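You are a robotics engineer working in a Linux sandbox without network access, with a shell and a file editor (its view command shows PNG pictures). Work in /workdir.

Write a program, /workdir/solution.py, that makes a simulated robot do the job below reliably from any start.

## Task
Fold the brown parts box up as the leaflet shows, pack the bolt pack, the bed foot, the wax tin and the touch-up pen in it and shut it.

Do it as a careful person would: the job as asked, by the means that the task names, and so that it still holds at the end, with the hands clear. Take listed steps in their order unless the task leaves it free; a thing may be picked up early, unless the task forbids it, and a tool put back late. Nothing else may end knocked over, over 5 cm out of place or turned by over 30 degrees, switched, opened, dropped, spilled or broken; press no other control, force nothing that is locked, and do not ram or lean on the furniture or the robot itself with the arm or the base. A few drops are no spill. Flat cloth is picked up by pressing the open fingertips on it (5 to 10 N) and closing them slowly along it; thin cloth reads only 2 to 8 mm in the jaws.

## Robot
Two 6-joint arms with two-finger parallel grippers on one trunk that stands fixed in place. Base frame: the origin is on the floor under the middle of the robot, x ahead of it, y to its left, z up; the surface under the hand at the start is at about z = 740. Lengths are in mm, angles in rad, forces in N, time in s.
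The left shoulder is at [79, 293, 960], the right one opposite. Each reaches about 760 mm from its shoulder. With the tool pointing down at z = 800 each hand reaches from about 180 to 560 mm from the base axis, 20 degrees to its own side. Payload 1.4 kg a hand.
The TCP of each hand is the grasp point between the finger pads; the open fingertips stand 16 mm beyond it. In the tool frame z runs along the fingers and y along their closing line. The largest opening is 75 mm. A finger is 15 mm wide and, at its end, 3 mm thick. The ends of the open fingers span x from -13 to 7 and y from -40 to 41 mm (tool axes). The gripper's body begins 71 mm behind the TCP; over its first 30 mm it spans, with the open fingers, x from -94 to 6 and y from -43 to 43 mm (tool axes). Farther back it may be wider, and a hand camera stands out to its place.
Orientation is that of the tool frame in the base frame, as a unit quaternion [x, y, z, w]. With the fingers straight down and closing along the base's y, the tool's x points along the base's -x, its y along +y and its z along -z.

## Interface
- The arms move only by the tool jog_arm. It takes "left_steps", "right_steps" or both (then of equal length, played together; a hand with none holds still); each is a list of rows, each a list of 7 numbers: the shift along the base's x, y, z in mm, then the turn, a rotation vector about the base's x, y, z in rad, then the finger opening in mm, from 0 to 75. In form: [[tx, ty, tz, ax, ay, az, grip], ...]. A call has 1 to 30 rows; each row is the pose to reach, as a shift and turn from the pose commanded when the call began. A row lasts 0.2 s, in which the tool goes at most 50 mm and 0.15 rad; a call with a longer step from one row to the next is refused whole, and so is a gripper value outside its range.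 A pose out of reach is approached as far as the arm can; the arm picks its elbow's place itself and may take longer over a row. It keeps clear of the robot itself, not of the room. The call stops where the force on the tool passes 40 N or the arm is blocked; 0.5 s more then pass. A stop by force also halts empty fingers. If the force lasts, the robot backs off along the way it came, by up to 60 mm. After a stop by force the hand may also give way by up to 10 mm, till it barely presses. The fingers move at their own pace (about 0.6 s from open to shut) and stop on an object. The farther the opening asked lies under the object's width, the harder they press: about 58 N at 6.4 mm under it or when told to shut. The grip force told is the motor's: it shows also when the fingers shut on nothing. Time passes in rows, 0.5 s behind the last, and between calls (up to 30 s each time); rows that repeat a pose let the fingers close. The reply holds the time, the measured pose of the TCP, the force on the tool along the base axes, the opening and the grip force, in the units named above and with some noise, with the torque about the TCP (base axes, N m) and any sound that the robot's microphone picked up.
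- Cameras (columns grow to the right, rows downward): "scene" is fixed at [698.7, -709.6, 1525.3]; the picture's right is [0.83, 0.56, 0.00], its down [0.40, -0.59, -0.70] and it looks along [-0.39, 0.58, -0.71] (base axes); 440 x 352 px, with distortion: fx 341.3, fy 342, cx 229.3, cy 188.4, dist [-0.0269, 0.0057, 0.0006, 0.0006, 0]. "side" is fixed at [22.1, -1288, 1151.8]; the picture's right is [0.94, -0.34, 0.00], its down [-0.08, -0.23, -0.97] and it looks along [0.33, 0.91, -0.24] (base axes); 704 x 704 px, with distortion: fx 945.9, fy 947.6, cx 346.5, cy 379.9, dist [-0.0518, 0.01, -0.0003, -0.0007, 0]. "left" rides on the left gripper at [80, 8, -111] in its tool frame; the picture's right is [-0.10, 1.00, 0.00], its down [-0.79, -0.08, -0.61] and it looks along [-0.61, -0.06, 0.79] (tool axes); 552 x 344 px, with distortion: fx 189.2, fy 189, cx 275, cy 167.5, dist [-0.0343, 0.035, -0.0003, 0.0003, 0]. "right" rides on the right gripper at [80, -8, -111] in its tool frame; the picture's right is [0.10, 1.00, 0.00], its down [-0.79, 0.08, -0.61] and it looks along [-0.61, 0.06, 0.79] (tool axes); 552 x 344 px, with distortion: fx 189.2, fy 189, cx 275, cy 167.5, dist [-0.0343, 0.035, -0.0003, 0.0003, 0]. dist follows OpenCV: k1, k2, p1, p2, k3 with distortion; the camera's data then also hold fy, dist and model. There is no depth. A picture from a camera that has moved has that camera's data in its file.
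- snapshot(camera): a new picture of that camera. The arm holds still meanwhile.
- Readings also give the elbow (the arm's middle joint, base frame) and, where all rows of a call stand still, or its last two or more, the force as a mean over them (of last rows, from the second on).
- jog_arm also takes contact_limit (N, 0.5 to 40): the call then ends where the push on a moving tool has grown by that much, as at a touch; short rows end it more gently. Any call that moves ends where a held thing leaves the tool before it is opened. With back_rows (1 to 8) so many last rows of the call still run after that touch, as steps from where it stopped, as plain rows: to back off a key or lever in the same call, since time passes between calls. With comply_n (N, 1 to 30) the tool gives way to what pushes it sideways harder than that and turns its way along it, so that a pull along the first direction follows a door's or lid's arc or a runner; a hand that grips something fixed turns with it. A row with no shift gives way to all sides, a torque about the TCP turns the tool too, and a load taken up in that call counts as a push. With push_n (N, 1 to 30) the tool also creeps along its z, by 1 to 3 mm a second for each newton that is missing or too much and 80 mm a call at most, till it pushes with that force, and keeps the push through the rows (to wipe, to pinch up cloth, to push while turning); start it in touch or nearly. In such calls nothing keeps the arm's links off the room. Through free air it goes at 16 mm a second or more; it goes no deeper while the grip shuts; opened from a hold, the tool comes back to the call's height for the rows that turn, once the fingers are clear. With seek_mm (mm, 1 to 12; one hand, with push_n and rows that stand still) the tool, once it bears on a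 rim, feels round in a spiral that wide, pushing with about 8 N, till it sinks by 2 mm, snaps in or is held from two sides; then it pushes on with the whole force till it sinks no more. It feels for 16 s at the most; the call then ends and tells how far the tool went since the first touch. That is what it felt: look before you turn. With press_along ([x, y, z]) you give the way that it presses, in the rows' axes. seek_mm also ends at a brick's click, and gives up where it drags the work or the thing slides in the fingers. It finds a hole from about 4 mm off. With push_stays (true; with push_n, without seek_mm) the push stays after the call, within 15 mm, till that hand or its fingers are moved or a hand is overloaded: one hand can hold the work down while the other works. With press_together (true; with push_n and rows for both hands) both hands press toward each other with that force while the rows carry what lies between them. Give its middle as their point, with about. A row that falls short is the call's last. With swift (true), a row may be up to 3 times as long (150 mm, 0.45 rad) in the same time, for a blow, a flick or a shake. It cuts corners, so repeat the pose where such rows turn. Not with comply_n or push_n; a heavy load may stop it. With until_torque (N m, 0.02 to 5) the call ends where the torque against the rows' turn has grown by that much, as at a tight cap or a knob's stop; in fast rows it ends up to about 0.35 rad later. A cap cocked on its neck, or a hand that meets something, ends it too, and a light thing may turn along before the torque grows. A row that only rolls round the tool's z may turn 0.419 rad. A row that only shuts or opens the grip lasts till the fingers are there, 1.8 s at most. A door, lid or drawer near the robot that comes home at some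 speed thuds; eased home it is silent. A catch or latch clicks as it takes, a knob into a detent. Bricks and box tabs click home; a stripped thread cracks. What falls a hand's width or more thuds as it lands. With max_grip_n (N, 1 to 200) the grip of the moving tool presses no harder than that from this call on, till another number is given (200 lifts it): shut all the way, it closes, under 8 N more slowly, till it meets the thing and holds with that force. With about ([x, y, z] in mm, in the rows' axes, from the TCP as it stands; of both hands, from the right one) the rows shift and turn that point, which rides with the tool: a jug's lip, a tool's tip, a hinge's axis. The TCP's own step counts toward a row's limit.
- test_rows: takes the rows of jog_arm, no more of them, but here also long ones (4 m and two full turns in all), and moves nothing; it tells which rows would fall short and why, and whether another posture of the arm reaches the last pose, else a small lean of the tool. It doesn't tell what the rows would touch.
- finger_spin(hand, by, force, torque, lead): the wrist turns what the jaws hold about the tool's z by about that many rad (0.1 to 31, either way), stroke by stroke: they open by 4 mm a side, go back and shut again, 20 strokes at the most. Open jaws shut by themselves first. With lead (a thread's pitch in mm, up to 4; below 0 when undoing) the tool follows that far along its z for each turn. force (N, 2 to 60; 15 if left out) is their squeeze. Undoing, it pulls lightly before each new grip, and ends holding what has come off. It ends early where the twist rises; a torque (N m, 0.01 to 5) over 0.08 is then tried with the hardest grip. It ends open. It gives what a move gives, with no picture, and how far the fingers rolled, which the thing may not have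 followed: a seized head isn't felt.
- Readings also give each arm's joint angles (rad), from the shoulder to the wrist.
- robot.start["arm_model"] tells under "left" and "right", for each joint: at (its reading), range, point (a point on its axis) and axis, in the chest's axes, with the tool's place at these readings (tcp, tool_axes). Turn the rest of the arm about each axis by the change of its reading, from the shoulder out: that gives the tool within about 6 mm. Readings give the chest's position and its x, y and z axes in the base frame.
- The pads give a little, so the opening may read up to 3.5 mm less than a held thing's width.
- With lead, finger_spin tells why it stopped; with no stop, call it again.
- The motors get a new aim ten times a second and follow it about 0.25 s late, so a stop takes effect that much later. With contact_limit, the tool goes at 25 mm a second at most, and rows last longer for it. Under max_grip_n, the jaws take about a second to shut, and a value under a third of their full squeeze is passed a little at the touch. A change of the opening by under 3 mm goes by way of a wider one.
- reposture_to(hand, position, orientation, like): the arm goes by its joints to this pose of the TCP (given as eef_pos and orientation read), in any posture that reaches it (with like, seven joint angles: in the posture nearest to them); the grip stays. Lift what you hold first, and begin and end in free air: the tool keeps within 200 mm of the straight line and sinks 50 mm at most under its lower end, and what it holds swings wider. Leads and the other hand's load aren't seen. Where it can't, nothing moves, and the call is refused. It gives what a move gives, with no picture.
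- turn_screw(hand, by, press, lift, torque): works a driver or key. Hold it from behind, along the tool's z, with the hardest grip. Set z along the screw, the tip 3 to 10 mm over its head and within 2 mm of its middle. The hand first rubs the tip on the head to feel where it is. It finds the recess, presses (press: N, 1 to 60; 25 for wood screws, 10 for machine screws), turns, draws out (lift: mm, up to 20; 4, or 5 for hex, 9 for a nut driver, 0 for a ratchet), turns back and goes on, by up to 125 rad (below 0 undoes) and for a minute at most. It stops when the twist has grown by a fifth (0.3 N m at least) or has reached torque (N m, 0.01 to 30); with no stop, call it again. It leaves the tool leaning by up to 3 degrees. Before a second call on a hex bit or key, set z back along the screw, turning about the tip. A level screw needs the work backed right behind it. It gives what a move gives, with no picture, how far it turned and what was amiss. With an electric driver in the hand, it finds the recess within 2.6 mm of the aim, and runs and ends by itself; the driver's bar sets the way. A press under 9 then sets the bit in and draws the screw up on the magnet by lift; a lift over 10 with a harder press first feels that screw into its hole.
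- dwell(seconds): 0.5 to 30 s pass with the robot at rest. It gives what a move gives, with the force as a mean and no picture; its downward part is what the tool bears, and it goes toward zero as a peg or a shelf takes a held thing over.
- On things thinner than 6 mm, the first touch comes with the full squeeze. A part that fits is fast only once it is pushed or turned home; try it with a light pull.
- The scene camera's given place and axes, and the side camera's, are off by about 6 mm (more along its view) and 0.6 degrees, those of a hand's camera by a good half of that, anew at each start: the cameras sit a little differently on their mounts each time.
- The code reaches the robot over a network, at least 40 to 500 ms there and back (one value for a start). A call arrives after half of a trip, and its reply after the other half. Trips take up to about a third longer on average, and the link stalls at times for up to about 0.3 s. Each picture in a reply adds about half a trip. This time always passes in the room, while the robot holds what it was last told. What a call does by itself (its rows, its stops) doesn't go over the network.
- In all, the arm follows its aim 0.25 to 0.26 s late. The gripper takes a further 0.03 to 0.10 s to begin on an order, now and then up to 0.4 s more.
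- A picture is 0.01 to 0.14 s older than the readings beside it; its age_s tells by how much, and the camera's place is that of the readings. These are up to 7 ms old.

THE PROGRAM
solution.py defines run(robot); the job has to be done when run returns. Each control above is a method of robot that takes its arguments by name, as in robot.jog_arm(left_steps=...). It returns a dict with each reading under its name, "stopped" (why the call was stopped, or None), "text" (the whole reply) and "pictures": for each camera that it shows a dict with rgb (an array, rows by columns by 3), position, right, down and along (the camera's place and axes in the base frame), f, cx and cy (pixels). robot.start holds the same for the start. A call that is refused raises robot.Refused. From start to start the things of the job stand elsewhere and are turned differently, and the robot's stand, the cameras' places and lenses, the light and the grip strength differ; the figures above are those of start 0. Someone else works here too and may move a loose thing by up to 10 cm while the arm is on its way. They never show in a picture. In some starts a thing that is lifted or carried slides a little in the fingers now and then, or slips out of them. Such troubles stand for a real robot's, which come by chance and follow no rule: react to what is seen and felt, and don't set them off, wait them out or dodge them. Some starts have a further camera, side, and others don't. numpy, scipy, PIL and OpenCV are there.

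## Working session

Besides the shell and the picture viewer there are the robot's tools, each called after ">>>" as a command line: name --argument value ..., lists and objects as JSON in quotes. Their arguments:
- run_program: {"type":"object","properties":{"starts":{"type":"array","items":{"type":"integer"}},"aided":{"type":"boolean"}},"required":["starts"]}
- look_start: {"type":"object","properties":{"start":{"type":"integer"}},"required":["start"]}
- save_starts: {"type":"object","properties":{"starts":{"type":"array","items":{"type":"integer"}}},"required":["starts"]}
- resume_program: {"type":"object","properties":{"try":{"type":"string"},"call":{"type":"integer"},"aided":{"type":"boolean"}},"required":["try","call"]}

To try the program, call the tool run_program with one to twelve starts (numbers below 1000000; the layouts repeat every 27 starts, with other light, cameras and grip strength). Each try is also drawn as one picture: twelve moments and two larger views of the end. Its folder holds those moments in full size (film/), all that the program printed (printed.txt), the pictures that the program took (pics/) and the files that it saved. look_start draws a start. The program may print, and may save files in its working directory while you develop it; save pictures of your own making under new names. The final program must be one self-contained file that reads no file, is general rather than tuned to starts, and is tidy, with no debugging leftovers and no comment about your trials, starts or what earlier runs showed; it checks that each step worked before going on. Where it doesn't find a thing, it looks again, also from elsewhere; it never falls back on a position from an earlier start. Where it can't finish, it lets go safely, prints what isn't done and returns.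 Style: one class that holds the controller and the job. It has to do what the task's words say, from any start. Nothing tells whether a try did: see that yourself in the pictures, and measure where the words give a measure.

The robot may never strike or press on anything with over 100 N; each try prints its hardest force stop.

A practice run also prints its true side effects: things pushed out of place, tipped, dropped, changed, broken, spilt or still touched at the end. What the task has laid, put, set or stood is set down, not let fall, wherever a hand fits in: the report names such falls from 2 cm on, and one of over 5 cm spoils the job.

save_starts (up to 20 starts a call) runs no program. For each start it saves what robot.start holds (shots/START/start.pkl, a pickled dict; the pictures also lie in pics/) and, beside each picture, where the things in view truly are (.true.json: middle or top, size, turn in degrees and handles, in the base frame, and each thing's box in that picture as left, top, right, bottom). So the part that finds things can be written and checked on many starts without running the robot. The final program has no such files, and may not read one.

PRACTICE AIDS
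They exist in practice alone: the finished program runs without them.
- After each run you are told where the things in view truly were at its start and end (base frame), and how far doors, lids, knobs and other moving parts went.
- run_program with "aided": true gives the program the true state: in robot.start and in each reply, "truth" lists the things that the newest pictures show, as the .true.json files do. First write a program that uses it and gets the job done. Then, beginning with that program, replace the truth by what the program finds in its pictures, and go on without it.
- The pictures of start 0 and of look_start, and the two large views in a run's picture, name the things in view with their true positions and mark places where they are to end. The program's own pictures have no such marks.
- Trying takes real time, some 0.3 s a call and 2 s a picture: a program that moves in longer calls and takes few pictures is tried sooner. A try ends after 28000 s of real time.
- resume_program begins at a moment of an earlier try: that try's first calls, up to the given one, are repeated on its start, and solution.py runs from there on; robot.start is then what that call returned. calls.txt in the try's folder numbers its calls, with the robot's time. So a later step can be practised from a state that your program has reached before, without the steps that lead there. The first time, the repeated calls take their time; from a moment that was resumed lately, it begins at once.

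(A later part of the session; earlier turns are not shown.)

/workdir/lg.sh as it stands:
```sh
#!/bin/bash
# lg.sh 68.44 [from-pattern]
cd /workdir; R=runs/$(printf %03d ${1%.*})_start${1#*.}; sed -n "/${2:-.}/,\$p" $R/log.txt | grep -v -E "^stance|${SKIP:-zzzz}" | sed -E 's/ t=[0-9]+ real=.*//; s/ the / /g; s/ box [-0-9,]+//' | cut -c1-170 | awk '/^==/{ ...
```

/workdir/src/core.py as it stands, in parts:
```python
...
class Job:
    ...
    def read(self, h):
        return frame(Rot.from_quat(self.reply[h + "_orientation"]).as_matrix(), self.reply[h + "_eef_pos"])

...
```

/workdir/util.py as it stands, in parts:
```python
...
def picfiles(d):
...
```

>>> run_program --starts '[54,57,62,71,76,80]' --aided true

```text
start 54: the program ran to its end; ended at 1911 s after 1146 calls; force stops 0; side effects: none; picture: runs/070_start54/film.png
truly, at the start (base frame, mm): brown parts box middle [466.0, -21.0, 741.0], turned 3.0 degrees; bolt pack middle [540.0, -431.0, 751.0], turned -109.0 degrees; brown parts box inside top [466.0, -19.0, 743.0], turned 3.0 degrees; bed foot middle [419.0, -475.0, 751.0], turned 164.0 degrees; wax tin middle [484.0, 426.0, 750.0], turned 46.0 degrees; touch-up pen middle [347.0, 391.0, 749.0], turned 100.0 degrees; brown parts box left lid wing middle [348.0, 217.0, 741.0], turned to 0.0 degrees (shut 90.0, open 0.0); brown parts box left back ear middle [344.0, 96.0, 741.0], turned to 0.0 degrees (shut 90.0, open 0.0); brown parts box lid middle [456.0, 219.0, 741.0], turned to 0.0 degrees (shut 90.0, open 0.0); brown parts box back wall middle [461.0, 102.0, 741.0], turned to -0.0 degrees (shut 90.0, open 0.0); brown parts box lid flap middle [451.0, 331.0, 741.0], turned to 0.0 degrees (shut 90.0, open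 0.0); brown parts box left side middle [349.0, -26.0, 741.0], turned to 0.0 degrees (shut 90.0, open 0.0); brown parts box left front ear middle [354.0, -148.0, 741.0], turned to -0.0 degrees (shut 90.0, open 0.0); brown parts box right lid wing middle [562.0, 227.0, 741.0], turned to 0.0 degrees (shut 90.0, open 0.0); brown parts box right back ear middle [578.0, 106.0, 741.0], turned to 0.0 degrees (shut 90.0, open 0.0); brown parts box wall top middle [473.0, -172.0, 741.0], turned to -0.0 degrees (shut 90.0, open 0.0)
truly, at the end (base frame, mm): brown parts box middle [437.0, -243.0, 741.0], turned 14.0 degrees; bolt pack middle [475.0, -227.0, 754.0], turned -76.0 degrees; brown parts box inside top [437.0, -241.0, 743.0], turned 14.0 degrees; bed foot middle [395.0, -280.0, 754.0], turned -77.0 degrees; wax tin middle [377.0, -204.0, 753.0], turned 30.0 degrees; touch-up pen middle [431.0, -230.0, 752.0], turned 13.0 degrees; brown parts box left lid wing middle [316.0, -130.0, 866.0], turned to 77.9 degrees (shut 90.0, open 0.0); brown parts box lid flap middle [401.0, -94.0, 953.0], turned to 88.1 degrees (shut 90.0, open 0.0); brown parts box lid middle [400.0, -91.0, 859.0], turned to 46.8 degrees (shut 90.0, open 0.0); brown parts box left side middle [348.0, -264.0, 767.0], turned to 89.0 degrees (shut 90.0, open 0.0); brown parts box left back ear middle [354.0, -166.0, 767.0], turned to 88.7 degrees (shut 90.0, open 0.0); brown parts box wall top middle [460.0, -333.0, 793.0], turned to 85.8 degrees (shut 90.0, open 0.0); brown parts box right lid wing middle [490.0, -88.0, 866.0], turned to 87.2 degrees (shut 90.0, open 0.0); brown parts box inner wall middle [459.0, -330.0, 768.0], turned to 93.4 degrees (shut 90.0, open 0.0); brown parts box front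 wall middle [460.0, -337.0, 767.0], turned to 89.4 degrees (shut 90.0, open 0.0); brown parts box back wall middle [409.0, -128.0, 755.0], turned to 32.6 degrees (shut 90.0, open 0.0)
truly, parts that move: brown parts box left lid wing turns from 90 (shut) to 0 (open) degrees: 0 at the start, 0 to 145.1 on the way, 77.9 at the end; brown parts box left back ear turns from 90 (shut) to 0 (open) degrees: 0 at the start, -27.6 to 150 on the way, 88.7 at the end; brown parts box lid turns from 90 (shut) to 0 (open) degrees: 0 at the start, -4.6 to 85.1 on the way, 46.8 at the end; brown parts box back wall turns from 90 (shut) to 0 (open) degrees: -0 at the start, -2.9 to 65.6 on the way, 32.6 at the end; brown parts box lid flap turns from 90 (shut) to 0 (open) degrees: 0 at the start, 0 to 148.5 on the way, 88.1 at the end; brown parts box left side turns from 90 (shut) to 0 (open) degrees: 0 at the start, -0.1 to 147.3 on the way, 89 at the end; brown parts box left front ear turns from 90 (shut) to 0 (open) degrees: -0 at the start, -27.9 to 136.5 on the way, 89.6 at the end; brown parts box right lid wing turns from 90 (shut) to 0 (open) degrees: 0 at the start, 0 to 147.1 on the way, 87.2 at the end

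start 57: the program ran to its end; ended at 1824 s after 1087 calls; force stops 0; side effects: none; picture: runs/070_start57/film.png
truly, at the start (base frame, mm): brown parts box middle [546.0, -4.0, 741.0], turned 12.0 degrees; bolt pack middle [398.0, -280.0, 751.0], turned -3.0 degrees; brown parts box inside top [546.0, -2.0, 743.0], turned 12.0 degrees; bed foot middle [539.0, -370.0, 751.0], turned -142.0 degrees; wax tin middle [470.0, 543.0, 750.0], turned -66.0 degrees; touch-up pen middle [446.0, 433.0, 749.0], turned 118.0 degrees; brown parts box left front ear middle [457.0, -148.0, 741.0], turned to -0.0 degrees (shut 90.0, open 0.0); brown parts box left side middle [432.0, -28.0, 741.0], turned to 0.0 degrees (shut 90.0, open 0.0); brown parts box left lid wing middle [392.0, 212.0, 741.0], turned to 0.0 degrees (shut 90.0, open 0.0); brown parts box left back ear middle [407.0, 92.0, 741.0], turned to 0.0 degrees (shut 90.0, open 0.0); brown parts box front wall middle [571.0, -123.0, 741.0], turned to -0.0 degrees (shut 90.0, open 0.0); brown parts box wall top middle [577.0, -152.0, 741.0], turned to -0.0 degrees (shut 90.0, open 0.0); brown parts box inner wall middle [583.0, -179.0, 741.0], turned to 0.0 degrees (shut 90.0, open 0.0); brown parts box lid middle [497.0, 231.0, 741.0], turned to 0.0 degrees (shut 90.0, open 0.0); brown parts box back wall middle [521.0, 116.0, 741.0], turned to -0.0 degrees (shut 90.0, open 0.0); brown parts box lid flap middle [474.0, 341.0, 741.0], turned to 0.0 degrees (shut 90.0, open 0.0)
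truly, at the end (base frame, mm): brown parts box middle [403.0, -28.0, 741.0], turned 1.0 degrees; bolt pack middle [445.0, -27.0, 754.0], turned 91.0 degrees; brown parts box inside top [403.0, -26.0, 743.0], turned 1.0 degrees; bed foot middle [357.0, -61.0, 754.0], turned -179.0 degrees; wax tin middle [470.0, 543.0, 750.0], turned -66.0 degrees; touch-up pen middle [400.0, -21.0, 752.0], turned 2.0 degrees; brown parts box lid flap middle [398.0, 205.0, 932.0], turned to 85.8 degrees (shut 90.0, open 0.0); brown parts box left lid wing middle [314.0, 149.0, 861.0], turned to 96.9 degrees (shut 90.0, open 0.0); brown parts box lid middle [398.0, 164.0, 846.0], turned to 11.5 degrees (shut 90.0, open 0.0); brown parts box wall top middle [405.0, -122.0, 793.0], turned to 82.1 degrees (shut 90.0, open 0.0); brown parts box front wall middle [405.0, -125.0, 767.0], turned to 89.5 degrees (shut 90.0, open 0.0); brown parts box inner wall middle [405.0, -118.0, 768.0], turned to 97.1 degrees (shut 90.0, open 0.0); brown parts box right lid wing middle [487.0, 153.0, 861.0], turned to 87.6 degrees (shut 90.0, open 0.0); brown parts box left side middle [311.0, -30.0, 767.0], turned to 89.8 degrees (shut 90.0, open 0.0); brown parts box back wall middle [400.0, 88.0, 758.0], turned to 40.2 degrees (shut 90.0, open 0.0); brown parts box left back ear middle [338.0, 64.0, 767.0], turned to 90.3 degrees (shut 90.0, open 0.0)
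truly, parts that move: brown parts box left front ear turns from 90 (shut) to 0 (open) degrees: -0 at the start, -27.9 to 137.6 on the way, 89.6 at the end; brown parts box left side turns from 90 (shut) to 0 (open) degrees: 0 at the start, -0.1 to 146.9 on the way, 89.8 at the end; brown parts box left lid wing turns from 90 (shut) to 0 (open) degrees: 0 at the start, 0 to 161.6 on the way, 96.9 at the end; brown parts box left back ear turns from 90 (shut) to 0 (open) degrees: 0 at the start, -26.4 to 152.6 on the way, 90.3 at the end; brown parts box front wall turns from 90 (shut) to 0 (open) degrees: -0 at the start, -4.2 to 90.5 on the way, 89.5 at the end; brown parts box wall top turns from 90 (shut) to 0 (open) degrees: -0 at the start, -0 to 101.2 on the way, 82.1 at the end; brown parts box inner wall turns from 90 (shut) to 0 (open) degrees: 0 at the start, 0 to 111.5 on the way, 97.1 at the end; brown parts box lid turns from 90 (shut) to 0 (open) degrees: 0 at the start, -2.7 to 27.6 on the way, 11.5 at the end

start 62: the program ran to its end; ended at 1129 s after 661 calls; force stops 0; side effects: none; picture: runs/070_start62/film.png
truly, at the start (base frame, mm): brown parts box middle [503.0, -5.0, 741.0], turned 27.0 degrees; bolt pack middle [776.0, -351.0, 751.0], turned 103.0 degrees; brown parts box inside top [503.0, -4.0, 743.0], turned 27.0 degrees; bed foot middle [409.0, -373.0, 751.0], turned 28.0 degrees; wax tin middle [696.0, 442.0, 750.0], turned -170.0 degrees; touch-up pen middle [588.0, 345.0, 749.0], turned 97.0 degrees; brown parts box left front ear middle [455.0, -168.0, 741.0], turned to -0.0 degrees (shut 90.0, open 0.0); brown parts box left side middle [399.0, -58.0, 741.0], turned to 0.0 degrees (shut 90.0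, open 0.0); brown parts box front wall middle [559.0, -114.0, 741.0], turned to -0.0 degrees (shut 90.0, open 0.0); brown parts box lid flap middle [344.0, 308.0, 741.0], turned to 0.0 degrees (shut 90.0, open 0.0); brown parts box wall top middle [572.0, -140.0, 741.0], turned to -0.0 degrees (shut 90.0, open 0.0); brown parts box inner wall middle [585.0, -165.0, 741.0], turned to -0.0 degrees (shut 90.0, open 0.0); brown parts box left back ear middle [344.0, 50.0, 741.0], turned to 0.0 degrees (shut 90.0, open 0.0); brown parts box back wall middle [448.0, 104.0, 741.0], turned to -0.0 degrees (shut 90.0, open 0.0); brown parts box right lid wing middle [489.0, 260.0, 741.0], turned to 0.0 degrees (shut 90.0, open 0.0); brown parts box lid middle [395.0, 208.0, 741.0], turned to -0.0 degrees (shut 90.0, open 0.0)
truly, at the end (base frame, mm): brown parts box middle [414.0, -5.0, 741.0], turned 3.0 degrees; bolt pack middle [776.0, -351.0, 751.0], turned 103.0 degrees; brown parts box inside top [414.0, -3.0, 743.0], turned 3.0 degrees; bed foot middle [428.0, -457.0, 751.0], turned -2.0 degrees; wax tin middle [696.0, 442.0, 750.0], turned -170.0 degrees; touch-up pen middle [513.0, 413.0, 749.0], turned 44.0 degrees; brown parts box inner wall middle [421.0, -129.0, 806.0], turned to 16.8 degrees (shut 90.0, open 0.0); brown parts box left back ear middle [345.0, 85.0, 768.0], turned to 89.3 degrees (shut 90.0, open 0.0); brown parts box back wall middle [407.0, 117.0, 742.0], turned to 0.1 degrees (shut 90.0, open 0.0); brown parts box right back ear middle [472.0, 98.0, 767.0], turned to 78.1 degrees (shut 90.0, open 0.0); brown parts box wall top middle [421.0, -139.0, 779.0], turned to 53.5 degrees (shut 90.0, open 0.0); brown parts box front wall middle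 [420.0, -120.0, 759.0], turned to 41.9 degrees (shut 90.0, open 0.0); brown parts box left front ear middle [356.0, -105.0, 768.0], turned to 83.7 degrees (shut 90.0, open 0.0); brown parts box left side middle [321.0, -10.0, 767.0], turned to 87.4 degrees (shut 90.0, open 0.0); brown parts box right front ear middle [481.0, -96.0, 767.0], turned to 86.7 degrees (shut 90.0, open 0.0); brown parts box right side middle [505.0, 0.0, 767.0], turned to 90.1 degrees (shut 90.0, open 0.0)
truly, parts that move: brown parts box left front ear turns from 90 (shut) to 0 (open) degrees: -0 at the start, -25.3 to 138 on the way, 83.7 at the end; brown parts box left side turns from 90 (shut) to 0 (open) degrees: 0 at the start, -0.3 to 145.7 on the way, 87.4 at the end; brown parts box front wall turns from 90 (shut) to 0 (open) degrees: -0 at the start, -18.8 to 80.1 on the way, 41.9 at the end; brown parts box lid flap turns from 90 (shut) to 0 (open) degrees: 0 at the start, 0 to 0.4 on the way, 0.3 at the end; brown parts box wall top turns from 90 (shut) to 0 (open) degrees: -0 at the start, -0 to 100.4 on the way, 53.5 at the end; brown parts box inner wall turns from 90 (shut) to 0 (open) degrees: -0 at the start, -0 to 34.9 on the way, 16.8 at the end; brown parts box left back ear turns from 90 (shut) to 0 (open) degrees: 0 at the start, -22.8 to 150.5 on the way, 89.3 at the end; brown parts box back wall turns from 90 (shut) to 0 (open) degrees: -0 at the start, -1.9 to 4.2 on the way, 0.1 at the end

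start 71: the program ran to its end; ended at 1806 s after 1120 calls; force stops 0; side effects: none; picture: runs/070_start71/film.png
truly, at the start (base frame, mm): brown parts box middle [319.0, -80.0, 741.0], turned 0.0 degrees; bolt pack middle [261.0, -455.0, 751.0], turned -179.0 degrees; brown parts box inside top [319.0, -79.0, 743.0], turned 0.0 degrees; bed foot middle [555.0, -230.0, 751.0], turned -174.0 degrees; wax tin middle [555.0, 91.0, 750.0], turned -40.0 degrees; touch-up pen middle [295.0, 347.0, 749.0], turned 89.0 degrees; brown parts box lid flap middle [317.0, 271.0, 741.0], turned to 0.0 degrees (shut 90.0, open 0.0); brown parts box front wall middle [320.0, -203.0, 741.0], turned to -0.0 degrees (shut 90.0, open 0.0); brown parts box wall top middle [320.0, -232.0, 741.0], turned to -0.0 degrees (shut 90.0, open 0.0); brown parts box left front ear middle [203.0, -203.0, 741.0], turned to -0.0 degrees (shut 90.0, open 0.0); brown parts box inner wall middle [320.0, -260.0, 741.0], turned to 0.0 degrees (shut 90.0, open 0.0); brown parts box left side middle [202.0, -81.0, 741.0], turned to 0.0 degrees (shut 90.0, open 0.0); brown parts box right front ear middle [437.0, -202.0, 741.0], turned to -0.0 degrees (shut 90.0, open 0.0); brown parts box right side middle [436.0, -80.0, 741.0], turned to 0.0 degrees (shut 90.0, open 0.0); brown parts box lid middle [318.0, 159.0, 741.0], turned to 0.0 degrees (shut 90.0, open 0.0); brown parts box left lid wing middle [211.0, 162.0, 741.0], turned to 0.0 degrees (shut 90.0, open 0.0)
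truly, at the end (base frame, mm): brown parts box middle [400.0, -18.0, 741.0], turned 0.0 degrees; bolt pack middle [437.0, -15.0, 754.0], turned -90.0 degrees; brown parts box inside top [400.0, -16.0, 743.0], turned 0.0 degrees; bed foot middle [352.0, -50.0, 754.0], turned -90.0 degrees; wax tin middle [484.0, 439.0, 750.0], turned -171.0 degrees; touch-up pen middle [392.0, -11.0, 752.0], turned -1.0 degrees; brown parts box lid flap middle [398.0, 201.0, 939.0], turned to 87.5 degrees (shut 90.0, open 0.0); brown parts box left lid wing middle [310.0, 153.0, 864.0], turned to 84.5 degrees (shut 90.0, open 0.0); brown parts box lid middle [398.0, 169.0, 850.0], turned to 18.2 degrees (shut 90.0, open 0.0); brown parts box wall top middle [400.0, -111.0, 792.0], turned to 90.8 degrees (shut 90.0, open 0.0); brown parts box front wall middle [400.0, -114.0, 767.0], turned to 89.4 degrees (shut 90.0, open 0.0); brown parts box inner wall middle [400.0, -107.0, 767.0], turned to 88.4 degrees (shut 90.0, open 0.0); brown parts box right lid wing middle [486.0, 154.0, 864.0], turned to 88.1 degrees (shut 90.0, open 0.0); brown parts box left side middle [308.0, -18.0, 767.0], turned to 89.4 degrees (shut 90.0, open 0.0); brown parts box left back ear middle [336.0, 75.0, 767.0], turned to 90.2 degrees (shut 90.0, open 0.0); brown parts box back wall middle [399.0, 99.0, 758.0], turned to 38.8 degrees (shut 90.0, open 0.0)
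truly, parts that move: brown parts box lid flap turns from 90 (shut) to 0 (open) degrees: 0 at the start, 0 to 147.1 on the way, 87.5 at the end; brown parts box front wall turns from 90 (shut) to 0 (open) degrees: -0 at the start, -3.3 to 90.5 on the way, 89.4 at the end; brown parts box wall top turns from 90 (shut) to 0 (open) degrees: -0 at the start, -0 to 108 on the way, 90.8 at the end; brown parts box left front ear turns from 90 (shut) to 0 (open) degrees: -0 at the start, -27.5 to 135.9 on the way, 89.6 at the end; brown parts box inner wall turns from 90 (shut) to 0 (open) degrees: 0 at the start, 0 to 110.7 on the way, 88.4 at the end; brown parts box left side turns from 90 (shut) to 0 (open) degrees: 0 at the start, -0.2 to 146.5 on the way, 89.4 at the end; brown parts box right front ear turns from 90 (shut) to 0 (open) degrees: -0 at the start, -42.7 to 138.7 on the way, 89.6 at the end; brown parts box right side turns from 90 (shut) to 0 (open) degrees: 0 at the start, 0 to 151.3 on the way, 89.4 at the end

start 76: the program ran to its end; ended at 1543 s after 967 calls; force stops 0; side effects: none; picture: runs/070_start76/film.png
truly, at the start (base frame, mm): brown parts box middle [415.0, 0.0, 741.0], turned 18.0 degrees; bolt pack middle [598.0, -339.0, 751.0], turned -12.0 degrees; brown parts box inside top [414.0, 1.0, 743.0], turned 18.0 degrees; bed foot middle [352.0, -385.0, 751.0], turned 106.0 degrees; wax tin middle [612.0, 327.0, 750.0], turned -178.0 degrees; touch-up pen middle [479.0, 389.0, 749.0], turned 105.0 degrees; brown parts box back wall middle [376.0, 116.0, 741.0], turned to -0.0 degrees (shut 90.0, open 0.0); brown parts box left back ear middle [265.0, 78.0, 741.0], turned to 0.0 degrees (shut 90.0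, open 0.0); brown parts box lid middle [339.0, 227.0, 741.0], turned to 0.0 degrees (shut 90.0, open 0.0); brown parts box left lid wing middle [236.0, 196.0, 741.0], turned to 0.0 degrees (shut 90.0, open 0.0); brown parts box left side middle [303.0, -37.0, 741.0], turned to 0.0 degrees (shut 90.0, open 0.0); brown parts box left front ear middle [342.0, -153.0, 741.0], turned to -0.0 degrees (shut 90.0, open 0.0); brown parts box right back ear middle [487.0, 152.0, 741.0], turned to 0.0 degrees (shut 90.0, open 0.0); brown parts box right lid wing middle [439.0, 264.0, 741.0], turned to 0.0 degrees (shut 90.0, open 0.0); brown parts box lid flap middle [303.0, 334.0, 741.0], turned to 0.0 degrees (shut 90.0, open 0.0); brown parts box right side middle [526.0, 37.0, 741.0], turned to 0.0 degrees (shut 90.0, open 0.0)
truly, at the end (base frame, mm): brown parts box middle [388.0, -26.0, 741.0], turned 1.0 degrees; bolt pack middle [433.0, -26.0, 754.0], turned 91.0 degrees; brown parts box inside top [388.0, -24.0, 743.0], turned 1.0 degrees; bed foot middle [345.0, -57.0, 754.0], turned 91.0 degrees; wax tin middle [612.0, 327.0, 750.0], turned -178.0 degrees; touch-up pen middle [389.0, -18.0, 752.0], turned 1.0 degrees; brown parts box lid flap middle [384.0, 210.0, 925.0], turned to 99.1 degrees (shut 90.0, open 0.0); brown parts box left lid wing middle [296.0, 154.0, 860.0], turned to 84.6 degrees (shut 90.0, open 0.0); brown parts box lid middle [385.0, 169.0, 844.0], turned to 11.1 degrees (shut 90.0, open 0.0); brown parts box wall top middle [390.0, -119.0, 793.0], turned to 79.9 degrees (shut 90.0, open 0.0); brown parts box front wall middle [390.0, -122.0, 767.0], turned to 89.5 degrees (shut 90.0, open 0.0); brown parts box inner wall middle [390.0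, -115.0, 769.0], turned to 99.1 degrees (shut 90.0, open 0.0); brown parts box right lid wing middle [473.0, 158.0, 860.0], turned to 87.4 degrees (shut 90.0, open 0.0); brown parts box left side middle [296.0, -27.0, 767.0], turned to 88.8 degrees (shut 90.0, open 0.0); brown parts box back wall middle [386.0, 91.0, 758.0], turned to 39.1 degrees (shut 90.0, open 0.0); brown parts box left back ear middle [323.0, 66.0, 768.0], turned to 90.1 degrees (shut 90.0, open 0.0)
truly, parts that move: brown parts box back wall turns from 90 (shut) to 0 (open) degrees: -0 at the start, -3.2 to 90.5 on the way, 39.1 at the end; brown parts box left back ear turns from 90 (shut) to 0 (open) degrees: 0 at the start, -24.3 to 153.5 on the way, 90.1 at the end; brown parts box lid turns from 90 (shut) to 0 (open) degrees: 0 at the start, -4.9 to 27.6 on the way, 11.1 at the end; brown parts box left lid wing turns from 90 (shut) to 0 (open) degrees: 0 at the start, 0 to 142 on the way, 84.6 at the end; brown parts box left side turns from 90 (shut) to 0 (open) degrees: 0 at the start, -0.1 to 146.3 on the way, 88.8 at the end; brown parts box left front ear turns from 90 (shut) to 0 (open) degrees: -0 at the start, -25.7 to 137.5 on the way, 89.6 at the end; brown parts box right back ear turns from 90 (shut) to 0 (open) degrees: 0 at the start, -40.8 to 136.1 on the way, 84.8 at the end; brown parts box right lid wing turns from 90 (shut) to 0 (open) degrees: 0 at the start, 0 to 146.8 on the way, 87.4 at the end

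start 80: the program ran to its end; ended at 163 s after 140 calls; force stops 0; side effects: none; picture: runs/070_start80/film.png
truly, at the start (base frame, mm): brown parts box middle [379.0, 116.0, 741.0], turned 162.0 degrees; bolt pack middle [659.0, -206.0, 751.0], turned 8.0 degrees; brown parts box inside top [379.0, 115.0, 743.0], turned 162.0 degrees; bed foot middle [483.0, -290.0, 751.0], turned -94.0 degrees; wax tin middle [345.0, 539.0, 750.0], turned 41.0 degrees; touch-up pen middle [382.0, 400.0, 749.0], turned 122.0 degrees; brown parts box right front ear middle [305.0, 269.0, 741.0], turned to -0.0 degrees (shut 90.0, open 0.0); brown parts box front wall middle [417.0, 233.0, 741.0], turned to -0.0 degrees (shut 90.0, open 0.0); brown parts box wall top middle [426.0, 260.0, 741.0], turned to -0.0 degrees (shut 90.0, open 0.0); brown parts box inner wall middle [434.0, 287.0, 741.0], turned to 0.0 degrees (shut 90.0, open 0.0); brown parts box right side middle [268.0, 152.0, 741.0], turned to 0.0 degrees (shut 90.0, open 0.0); brown parts box left front ear middle [528.0, 197.0, 741.0], turned to -0.0 degrees (shut 90.0, open 0.0); brown parts box left side middle [491.0, 80.0, 741.0], turned to 0.0 degrees (shut 90.0, open 0.0); brown parts box lid flap middle [271.0, -219.0, 741.0], turned to 0.0 degrees (shut 90.0, open 0.0); brown parts box right back ear middle [231.0, 36.0, 741.0], turned to 0.0 degrees (shut 90.0, open 0.0); brown parts box back wall middle [342.0, 0.0, 741.0], turned to -0.0 degrees (shut 90.0, open 0.0)
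truly, at the end (base frame, mm): brown parts box middle [374.0, 93.0, 741.0], turned 163.0 degrees; bolt pack middle [659.0, -206.0, 751.0], turned 8.0 degrees; brown parts box inside top [373.0, 92.0, 743.0], turned 163.0 degrees; bed foot middle [483.0, -433.0, 751.0], turned -91.0 degrees; wax tin middle [345.0, 539.0, 750.0], turned 41.0 degrees; touch-up pen middle [369.0, 436.0, 749.0], turned 90.0 degrees; brown parts box lid middle [305.0, -136.0, 741.0], turned to 0.0 degrees (shut 90.0, open 0.0); brown parts box front wall middle [409.0, 211.0, 742.0], turned to 0.0 degrees (shut 90.0, open 0.0); brown parts box lid flap middle [273.0, -244.0, 742.0], turned to 0.1 degrees (shut 90.0, open 0.0); brown parts box right side middle [261.0, 127.0, 742.0], turned to 0.0 degrees (shut 90.0, open 0.0); brown parts box right lid wing middle [202.0, -109.0, 742.0], turned to 0.1 degrees (shut 90.0, open 0.0); brown parts box right front ear middle [297.0, 244.0, 742.0], turned to 0.1 degrees (shut 90.0, open 0.0); brown parts box wall top middle [417.0, 238.0, 742.0], turned to -0.0 degrees (shut 90.0, open 0.0); brown parts box left lid wing middle [407.0, -170.0, 742.0], turned to 0.1 degrees (shut 90.0, open 0.0); brown parts box back wall middle [339.0, -24.0, 741.0], turned to -0.0 degrees (shut 90.0, open 0.0); brown parts box inner wall middle [425.0, 266.0, 742.0], turned to -0.0 degrees (shut 90.0, open 0.0)
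truly, parts that move: brown parts box right front ear turns from 90 (shut) to 0 (open) degrees: -0 at the start, -0 to 0.1 on the way, 0.1 at the end; brown parts box front wall turns from 90 (shut) to 0 (open) degrees: -0 at the start, -0 to 0.1 on the way, 0 at the end; brown parts box wall top turns from 90 (shut) to 0 (open) degrees: -0 at the start, -0 to -0 on the way, -0 at the end; brown parts box inner wall turns from 90 (shut) to 0 (open) degrees: 0 at the start, 0 to 0 on the way, -0 at the end; brown parts box right side turns from 90 (shut) to 0 (open) degrees: 0 at the start, 0 to 0 on the way, 0 at the end; brown parts box left front ear turns from 90 (shut) to 0 (open) degrees: -0 at the start, -0 to -0 on the way, -0 at the end; brown parts box left side turns from 90 (shut) to 0 (open) degrees: 0 at the start, 0 to 0 on the way, 0 at the end; brown parts box lid flap turns from 90 (shut) to 0 (open) degrees: 0 at the start, 0 to 0.1 on the way, 0.1 at the end
```

```bash
cd /workdir && for s in runs/070_*; do echo $s; tail -n 3 $s/log.txt | cut -c1-200; done
```

```text
runs/070_start54
1146 obs 0.62 box 417,-160,15 mv -1,2,0 err 21,-82,0,-1 top=111(86) inner=79(93) back=148(33) lid=-69(47)
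1146 obs 0.61 box 417,-161,15 mv 2,4,0 err 21,-82,0,-1 top=111(86) inner=79(93) back=149(33) lid=-69(47)
GAVE UP Unfinished('shutting the lid')
runs/070_start57
packing the bed foot: the bed foot is nowhere to be seen
1087 obs 0.89 box 397,-31,1 mv 0,0,0 err 6,2,-1,0 front=97(90) top=132(82) inner=53(97)
GAVE UP Unfinished('packing the bed foot')
runs/070_start62
rolling the inner wall over: the inner wall did not go down
661 obs 0.81 box 410,-5,4 mv 0,0,0 err 3,1,0,0 front=41(42) top=64(54) inner=-2(17)
GAVE UP Unfinished('rolling the inner wall over')
runs/070_start71
packing the bed foot: the bed foot is nowhere to be seen
1120 obs 0.91 box 402,-18,0 mv 0,0,0 err -2,0,0,0 top=121(91) inner=69(88)
GAVE UP Unfinished('packing the bed foot')
runs/070_start76
packing the bed foot: the bed foot is nowhere to be seen
967 obs 0.89 box 390,-26,1 mv 0,0,0 err -2,0,0,0 top=122(80) inner=66(99)
GAVE UP Unfinished('packing the bed foot')
runs/070_start80
lifting the front ear+: no hand can reach the front ear+
140 obs 0.84 box 368,98,-16 mv 0,0,0 err 6,-4,-1,0 fe+=-0
GAVE UP Unfinished('lifting the front ear+')
```

```bash
cd /workdir; SKIP='^con|ro want' N=200 ./lg.sh 70.54 | cut -c1-900
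```

```text
 ; edge 238.0 wall 628.0 leaflet 600,74 ['405,-90', '405,-90', '395,-15', '400,-175', '385,-25'] [('touch-up pen', 'err 0,0,1 z749'), ('bolt pack', 'err 0,1,1 z751'), ('bed 
== putting touch-up pen aside #0 M26 ; item touch-up pen 346,389 err 1,2,-3 z749 ; close touch-up pen -4,3,3 err 5,-1,0 z749
== sliding box #0 M54 ; 73 obs 0.90 mv 9,11,-5 err 1,2,-1,0
== sliding box #1 M69 ; 90 obs 0.89 mv 3,3,-3 err 1,1,-1,0
== folding side+ #0 M86
== lifting front ear+ #0 M86 ; pry front ear+ ('right', 1, -15, 4) -3 42 ; 106 obs 0.84 mv 0,0,0 err 1,1,0,0 fe+=1(0)
== lifting front ear+ #1 M102 ; pry front ear+ ('right', 1, -15, 4) -3 42 ; 120 obs 0.86 mv 0,0,0 err 1,1,0,0 fe+=18(20)
== lifting front ear+ #2 M116 ; pry front ear+ ('right', 1, -15, 4) -3 42 ;   !! 128 ['stopped in row 6 (right hand): held thing left tool; commanded pose is now measured one'] ; 135 obs 0.85 mv 0,1,1 err 0,2,0,0 fe+=20(21)
== lifting front ear+ #3 M131 ; pry front ear+ ('right', 1, -15, 4) -3 42 ;   !! 144 ['stopped in row 6 (right hand): held thing left tool; commanded pose is now measured one'] ; 151 obs 0.86 mv -1,0,1 err 0,2,0,0 fe+=20(21)
== lifting front ear+ #4 M147 ; pry front ear+ ('right', 1, -15, 4) -3 42 ;   !! 160 ['stopped in row 6 (right hand): held thing left tool; commanded pose is now measured one'] ; 167 obs 0.85 mv 0,-2,1 err 1,2,-1,0 fe+=20(21)
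== lifting front ear+ #5 M163 ; pry front ear+ ('right', 1, -15, 4) -3 42 ;   !! 176 ['stopped in row 6 (right hand): held thing left tool; commanded pose is now measured one'] ; 183 obs 0.86 mv 0,-2,1 err 1,2,0,0 fe+=20(22)
== lifting front ear+ #6 M179 ; pry front ear+ ('right', 1, -15, 4) -3 42 ;   !! 190 ['stopped in row 9 (right hand): held thing left tool; commanded pose is now measured one'] ; 197 obs 0.85 mv 1,-1,1 err 1,1,0,0 fe+=35(35) ; bend side+ ('left', -1, 30, -45) -45 62 tilt 35 ('right', 1, -15, 4) -10 ; 209 obs 0.78 mv -3,-2,-9,-7,5,-3 err 1,3,1,0 fe+=79(72) ; 229 obs 0.90 mv -7,-1,-1 err 0,1,0,0 s+=92(90) fe+=-6(-8)
== folding side- #0 M225
== lifting front ear- #0 M225 ; pry front ear- ('right', 1, 0, -4) -3 42 ;   !! 237 ['stopped in row 7 (right hand): held thing left tool; commanded pose is now measured one'] ; 244 obs 0.88 mv 1,10,0 err 2,2,0,0 fe-=4(6)
== lifting front ear- #1 M240 ; pry front ear- ('right', 1, 0, -4) -3 42 ; 260 obs 0.89 mv 0,1,0 err 2,1,0,0 fe-=22(23)
== lifting front ear- #2 M256 ; pry front ear- ('right', 1, 0, -4) -3 42 ;   !! 269 ['stopped in row 6 (right hand): held thing left tool; commanded pose is now measured one'] ; 276 obs 0.90 mv 0,0,0 err 1,1,0,0 fe-=24(25)
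== lifting front ear- #3 M272 ; pry front ear- ('right', 1, 0, -4) -3 42 ; 291 obs 0.91 mv 0,-2,0 err 2,0,0,0 fe-=42(42) ; bend side- ('left', 1, -30, 0) -55 58 tilt 25 ('right', 1, -15, -4) -30 ; 304 obs 0.84 mv 0,0,-2,0,-2,0 err 2,-1,0,0 ; 323 obs 0.91 mv 9,1,1 err 2,3,0,0 s-=89(88) fe-=-5(-4)
== sliding box #0 M319 ; 341 obs 0.90 mv 7,-8,6 err 2,0,1,0
== sliding box #1 M337 ; 357 obs 0.90 mv 5,-3,3 err 2,1,1,0
== turning front ears in #0 M353 ; ear front ear+ (1, -10, -7.621359371701176, 138.0) ; ear front ear- (-1, -10, -3.1322450856352697, 138.0) ; 393 obs 0.90 mv 0,-1,0 err 2,1,0,0 fe+=84(82) fe-=82(81)
== turning back ears in #0 M389 ; ear back ear+ (1, -10, -16.289659945560054, 150.0) ; ear back ear- (-1, -20, 6.709700793897525, 150.0) ; 418 obs 0.86 mv -4,-7,5 err 1,0,0,0 ; 433 obs 0.89 mv -1,-1,0 err 2,2,0,0 be+=77(79) be-=-14(-14)
== turning back ears in #1 M429 ; ear back ear- (1, -10, -13.647859296112545, 68.17607035194374) ; 454 obs 0.92 mv 1,0,0 err 2,1,0,0 be+=80(79) be-=39(39)
== turning back ears in #2 M450 ; ear back ear- (-1, 0, 38.80839541095128, 150.0) ; 478 obs 0.92 mv 0,0,0 err 1,2,0,0 be+=80(79) be-=95(89)
== sliding box #0 M474 ; 496 obs 0.88 mv 4,-1,4 err 2,1,0,0
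== raising front wall #0 M492 ; bend inner ('right', 1, 0, 0) -55 -45 tilt 25 ('left', -1, 15, -45) -6 ; 509 obs 0.78 mv -3,-3,-1,0,0,-1 err 1,2,2,0 ; 536 obs 0.92 mv 4,5,-1 err 2,2,-1,0 front=27(29) top=5(1) inner=7(8)
== creasing front wall's top #0 M532 ; 550 obs 0.94 mv 0,2,0 err 1,1,-1,0 front=20(20) top=45(56) inner=24(7)
== rolling inner wall over #0 M546 ; 603 obs 0.87 mv 0,2,0 err 2,0,-1,0 front=90(90) top=108(79) inner=80(100)
== locking inner wall #0 M599 ;   !! 610 ['heard: click, click'] ; 617 obs 0.91 mv 0,0,0 err 1,-1,0,0 front=89(89) top=108(86) inner=82(93)
== sliding box #0 M613 ; 634 obs 0.92 mv 3,24,0 err 1,2,-1,0 top=107(86) inner=82(93)
== sliding box #1 M630 ; 648 obs 0.93 mv 3,8,0 err 2,1,0,0 top=107(86) inner=82(93)
== folding wing+ #0 M644 ; bend wing+ ('left', -1, 30, -12) -50 58 tilt 45 ('right', 1, 0, 0) -1 ; 660 obs 0.80 mv -8,-6,-2,0,1,0 err 3,0,0,1 top=108(88) inner=80(92) ; 678 obs 0.90 mv -4,0,-1 err 0,-1,-1,0 top=109(88) inner=80(92) w+=91(88)
== folding wing- #0 M674 ; bend wing- ('left', -1, -15, 40) -55 49 tilt 35 ('right', 1, -30, 20) -1 ; 690 obs 0.84 mv 8,-3,-7,-1,-11,-1 err 2,-1,3,-1 top=109(90) inner=80(91) ; 709 obs 0.92 mv 3,-2,0 err 2,-1,0,0 top=109(89) inner=80(90) w-=83(82)
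== folding wing- #1 M705 ; sharpen wing- ('left', 1, -45, -15) 0 36 ; 730 obs 0.93 mv 0,-2,0 err 2,-1,0,0 top=110(89) inner=79(90) w-=88(87)
== folding flap #0 M726 ; bend flap ('left', -1, 30, 0) -55 58 tilt 25 ('right', 1, 0, 20) 0 ; 745 obs 0.81 mv 3,0,-1,-2,0,0 err 1,-6,1,-1 front=83(90) top=113(90) inner=82(91) fe-=81(90) w-=93(87) ; 763 obs 0.94 mv 10,6,0 err 3,-1,1,0 top=110(89) inner=79(90) flap=90(89) fe-=83(90)
== sliding box #0 M759 ; 780 obs 0.93 mv 12,-25,0 err 4,-3,0,0 top=110(89) inner=79(90) fe-=83(90)
== sliding box #1 M776 ; 794 obs 0.92 mv 6,-7,0 err 2,-2,0,0 top=110(89) inner=80(90)
== raising back wall #0 M790 ; 805 tipped | dB 7,-33,74,-1 back=-3 flap=88 inner=92 top=89 ; 817 raised r tip -20,-102,26 g 8.7/58 | dB 7,-15,0,-3 back=56 be+=87 front=90 lid=64 w+=87 w-=83 ; 825 obs 0.91 mv 2,9,1 err 2,1,0,0 top=110(88) inner=79(91) back=24(22) lid=32(34) fe-=83(90)
== raising back wall #1 M821 ; 835 tipped | dB 6,-30,75,0 back=22 be+=81 ; 847 raised r tip -20,-99,26 g 8.7/58 | dB 7,-8,0,-2 back=66 be+=88 lid=56 w-=81 ; 855 obs 0.91 mv 3,12,0 err 3,1,0,0 top=111(87) inner=78(92) back=31(28) lid=33(36) fe-=83(90)
== packing touch-up pen #0 M851 ; item touch-up pen 361,441 err 5,0,-4 z749 ; close touch-up pen -3,0,3 err 7,0,-0 z749 ; packed touch-up pen 0,1,3 err 0,7,0 z752
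== packing bolt pack #0 M888 ; item bolt pack 540,-432 err 0,1,1 z751 ; close bolt pack -6,-3,-1 err 5,4,0 z751 ; packed bolt pack 43,5,3 err 1,-3,0 z754
== packing bed foot #0 M917 ; item bed foot 418,-476 err 1,1,-1 z751 ; close bed foot -5,-1,2 err 6,3,1 z751 ; packed bed foot -46,-36,4 err 0,5,2 z754
== packing wax tin #0 M983 ; item wax tin 483,425 err 1,1,42 z750 ; close wax tin -3,3,0 err 4,-2,42 z750 ; packed wax tin -45,37,4 err -2,6,44 z753 ; 1016 obs 0.85 mv 1,2,0 err 2,-1,0,0 top=110(87) inner=80(92)
== shutting lid #0 M1008 ; 1033 half r tip -45,-96,25 g 8.9/58 | dB 5,-5,0,-1 inner=94 lid=64 top=87 ; 1042 obs 0.45 mv 3,-6,3 err 8,-99,0,2 top=110(86) inner=81(94) back=96(44) lid=56(71) fe-=83(90) ; 1049 tuck r tip 16,-76,74 g 0.1/44 | dB 13,-90,0,6 back=46 be+=86 lid=70 w-=79 ; 1051 down r tip 16,-76,74 g 0.1/43 | dB 13,-90,0,6 back=48 lid=69 ; 1056 pressed r tip -8,-157,99 g 0.1/43 | dB 18,-111,0,9 back=19 be+=80 lid=84 ; 1061 obs 0.54 mv -2,-17,6 err 20,-94,0,3 top=113(87) inner=83(93) back=131(23) lid=-21(65) flap=80(88) w+=80(87) ; 1067 obs 0.40 mv -5,-17,1 err 23,-95,0,7 top=110(87) inner=81(93) back=114 lid=62(46) w+=81(87) s-=81(89) ; 1067 obs 0.87 mv 4,-1,1 err 0,-1,0,0 top=109(87) inner=81(93) back=26 lid=47(46)
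== shutting lid #1 M1063 ; 1082 half r tip -45,-98,24 g 8.8/58 | dB 4,-9,0,-2 back=51 lid=67 ; 1091 obs 0.48 mv -14,-17,10 err 33,-100,0,-10 top=113(86) back=90(39) lid=37(61) fe-=83(90) be-=95(89) ; shutting lid: right hand cannot reach far enough ; 1099 obs 0.37 mv 4,-1,0 err 29,-100,0,-10 top=109(86) inner=81(93) back=74(34) lid=92(48) flap=128(88) be-=96(89) ; 1106 obs 0.53 mv 9,-11,-5 err 24,-89,0,-5 front=96(89) top=109(86) inner=80(93) back=150(33) lid=-65(47) fe-=83(90) w-=72(78) ; 1106 obs 0.62 mv 2,-9,3 err 21,-83,0,-1 top=109(86) inner=80(93) back=149(33) lid=-70(47)
== shutting lid #2 M1102 ; 1115 obs 0.52 mv 1,0,0 err 20,-83,0,-1 top=109(86) inner=79(93) back=140(33) lid=-64(47) ; shutting lid: box is no longer where it was ; 1119 obs 0.54 mv 1,-3,0 err 20,-80,0,-1 top=108(86) inner=78(93) back=136(33) lid=-58(47) s-=96(89) ; 1126 obs 0.60 mv 0,-1,0 err 21,-82,0,-1 top=109(86) inner=79(93) back=148(33) lid=-68(47) ; 1126 obs 0.62 mv -2,8,0 err 20,-80,0,-1 top=109(86) inner=78(93) back=147(33) lid=-68(47)
== shutting lid #3 M1122 ; 1135 obs 0.57 mv 0,1,0 err 20,-81,0,-1 top=111(86) inner=79(93) back=142(33) lid=-65(47) s-=95(89) be-=95(89) ; shutting lid: box is no longer where it was ; 1139 obs 0.56 mv 1,0,0 err 19,-80,0,-1 top=110(86) inner=79(93) back=137(33) lid=-59(47) s-=99(89) be-=96(89) ; 1146 obs 0.62 mv -1,2,0 err 21,-82,0,-1 top=111(86) inner=79(93) back=148(33) lid=-69(47) ; 1146 obs 0.61 mv 2,4,0 err 21,-82,0,-1 top=111(86) inner=79(93) back=149(33) lid=-69(47) ; GAVE UP Unfinished('shutting lid')
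```

```bash
cd /workdir && cat > sm.py <<'E'
import sys,re,glob
def short(s):
    for a,b in ((' the ',' '),('front ear','fe'),('back ear','be'),('touch-up ',''),('bolt ',''),('bed ',''),('wax ',''),('lifting ','L'),('folding ','F'),('sliding box','sl'),('turning ','T'),('packing ','P'),('putting ','A'),(' aside',''),('raising ','R'),(' wall',''),("creasing front's top",'top'),('rolling inner over','roll'),('locking inner','lock'),('shutting lid','shut'),('s in','')): s=s.replace(a,b)
    return s
run=sys.argv[1]
for d in sorted(glob.glob('runs/%03d_start*'%int(run))):
    if sys.argv[2:] and d.split('start')[1] not in sys.argv[2:]: continue
    o=[];cur=None;end=''
    for l in open(d+'/log.txt'):
        l=l.strip()
        if m:=re.match(r'== (.*) #(\d+) M(\d+) t=(\d+) real=(\d+) cpu=(\d+)',l):
            cur=dict(w=m[1],a=int(m[2]),M=m[3],x=[],ang=''); o.append(cur); end=f't{m[4]} r{m[5]} c{m[6]}'
        elif cur is None: 
            if not l.startswith(('edge','stance')): print(l[:150])
        elif m:=re.match(r'\d+ obs ([\d.]+) .*?mv (\S+)(?: err (\S+))?(.*)',l):
            e=max(abs(float(v)) for v in (m[3] or '0').split(','))
            if float(m[1])<.7 or e>9: cur['x'].append(f'obs{m[1][1:]}e{e:.0f}')
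            key={'L':r'fe.','Fs':r's.','Fw':r'w.','Ff':'flap','Tf':r'fe.','Tb':r'be.','Rb':'back|lid','sh':'back|lid'}; s=short(cur['w']); k=key.get(s[:2]) or key.get(s[0])
            if k: cur['ang']='/'.join(t or v for n,v,t in re.findall(r' (\S+)=(-?\d+)(?:\((-?\d+)\))?',m[4]) if re.fullmatch(k,n) and (s[-1] not in '+-' or n[-1]==s[-1]))
        elif l.startswith('!!'):
            if 'held thing' not in l or cur['w'].startswith('p'): cur['x'].append('OOR' if 'OOR' in l else 'clk' if 'click' in l else l[3:75])
        elif l.startswith(cur['w']+':'): cur['x'].append(short(l[len(cur['w'])+1:]).strip())
        elif l.startswith(('GAVE','File','Trace')) or 'Error' in l or ': ' in l: cur['x'].append(l[:150])
    print(d[9:],end,' '.join((short(c['w']) if not c['a'] else '+')+(':'+c['ang'] if c['ang'] else '')+(f"[M{c['M']} "+'; '.join(dict.fromkeys(c['x']))+']' if set(c['x'])-{'clk'} else '!'*len(c['x'])) for c in o if not(c['w'].startswith('folding the side') and not c['x'] and not c['ang'])))
E
python3 sm.py 70 57 62 71 76 80; SKIP='^con' ./lg.sh 70.62 "rolling" | head -2 | cut -c1-1500
```

```text
start57 t1748 r1922 c101 Apack Afoot sl + Lfe+:20 +:22 +:-14[M145 obs.69e10] Lfe-:20 +:-4 sl + Tfe:82/82[M291 OOR] Tbe:83/91 sl Rfront top roll lock! sl + Fwing+:88[M544 obs.69e6] Fwing-:82 +:97 Fflap:86 sl + Rback:40/12 Ppen Ppack Pfoot[M792 foot is nowhere to be seen] +[M858 foot is nowhere to be seen] +[M903 foot is nowhere to be seen] +[M948 foot is nowhere to be seen] +[M993 foot is nowhere to be seen] +[M1038 foot is nowhere to be seen; GAVE UP Unfinished('packing the bed foot')]
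start62 t1066 r1142 c68 Apen Afoot sl + Lfe+:20 +:39[M127 obs.65e3; folding the side+: the fingers missed the side+] +:1[M174 obs.66e4; fingers missed side+] +:90[M203 obs.67e4] sl Lfe-:22 +:-5 sl Tfe:82/82 Tbe:79/-11 +:78/90 sl Rfront top roll[M502 inner did not go down] +[M548 box is no longer where it was] +[M554 inner did not go down] +[M605 inner did not go down; GAVE UP Unfinished('rolling the inner wall over')]
start71 t1732 r1746 c107 Apen Afoot Atin sl + Lfe+:20 +:-9 Lfe-:21 +:31 +:30 +:36 +:-5 sl Tfe:82/81 Tbe:82/91 sl Rfront top roll lock! sl + Fwing+:88 Fwing-:85 Fflap:88 sl + Rback:39/18 Ppen Ppack Pfoot[M822 foot is nowhere to be seen] +[M891 foot is nowhere to be seen] +[M936 foot is nowhere to be seen] +[M981 foot is nowhere to be seen] +[M1026 foot is nowhere to be seen] +[M1071 foot is nowhere to be seen; GAVE UP Unfinished('packing the bed foot')]
start76 t1468 r1553 c91 Apen Apack Afoot sl Lfe+:20 +:43[M146 folding the side+: the fingers missed the side+] +:90 Lfe-:21 +:-4 sl + Tfe:82/82 Tbe:81/91 sl Rfront top roll lock! sl + Fwing+:88 Fwing-:85 Fflap:85 +:99 sl + Rback:39/11 Ppen Ppack Pfoot[M800 foot is no longer where it was] +[M810 foot is no longer where it was] +[M824 foot is no longer where it was] +[M834 foot is no longer where it was] +[M848 foot is nowhere to be seen] +[M918 foot is nowhere to be seen; GAVE UP Unfinished('packing the bed foot')]
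start80 t149 r169 c33 Apen Afoot sl Lfe+:-1[M100 no hand can reach fe+] +:-1[M100 no hand can reach fe+] +:-1[M100 no hand can reach fe+] +:-1[M100 no hand can reach fe+] +:-1[M100 no hand can reach fe+] +:-1[M100 no hand can reach fe+] +:-1[M100 no hand can reach fe+] +:-1[M100 no hand can reach fe+] +:-0[M100 no hand can reach fe+; GAVE UP Unfinished('lifting the front ear+')]

== rolling inner wall over #0 M502 ; 518 ro want -94,74 75 trim 8 r tip -2,-93,77 g 75.3/0 | dB 4,2,0,0 be+=78 be-=89 front=69 fe+=86 fe-=86 inner=10 s+=84 s-=83 top=53 ; 521 ro want -88,76 75 trim 4 r tip -2,-89,78 g 75.3/0 | dB 4,2,0,0 front=75 ; 524 ro want -94,66 52 trim 9 r tip -3,-94,77 g 51.9/0 | dB 4,2,0,0  ; 526 ro want -91,59 47 trim 10 r tip -2,-90,71 g 47.1/0 | dB 4,2,0,0 front=73 top=54 ; 530 ro want -89,55 45 trim -5 r tip -1,-88,63 g 46.8/0 | dB 4,2,0,0 front=69 top=78 ; 534 ro want -88,51 44 trim -13 r tip -1,-89,56 g 43.9/0 | dB 4,2,0,0 front=64 top=86 ; 538 ro want -87,47 42 trim -4 r tip 0,-86,53 g 43.9/0 | dB 4,2,0,0 front=67 fe+=89 fe-=93 inner=13 s+=87 s-=86 top=89 ; 540 ro want -87,43 40 trim -6 r tip 0,-89,51 g 40.1/0 | dB 4,2,0,0 inner=22 s+=90 s-=90 ; 542 ro want -87,33 36 trim -5 r tip 0,-86,50 g 35.8/0 | dB 4,2,0,0 inner=26 top=86 ; 546 ro want -88,25 29 trim 5 r tip 1,-86,49 g 29.8/0 | dB 4,2,0,0 inner=29 top=84 ; rolling inner wall over: inner wall did not go down ; 552 obs 0.77 mv 0,1,0 err 4,1,0,0 front=66(67) top=111(84) inner=-4(29) fe-=82(91)
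```

```bash
cd /workdir && python3 - <<'E'
from util import *
I=[]
for s in (57,71,76):
    d=f'runs/070_start{s}'; L=open(d+'/log.txt').read(); import re
    m=int(re.search(r'packing the bed foot #0 M(\d+)',L)[1]); P=picfiles(d); ns=[n for n in P if n>m+14]
    a=[cv2.imread(P[n]) for n in ns if 'right' in P[n]][0]; b=[cv2.imread(P[n]) for n in ns if 'scene' in P[n]][3]
    I.append(np.vstack([a[:300,76:476],cv2.resize(b[110:210,150:283],(400,300),interpolation=cv2.INTER_CUBIC)]))
cv2.imwrite('v/a.png',np.hstack(I))
E
```

```text
(no output)
```

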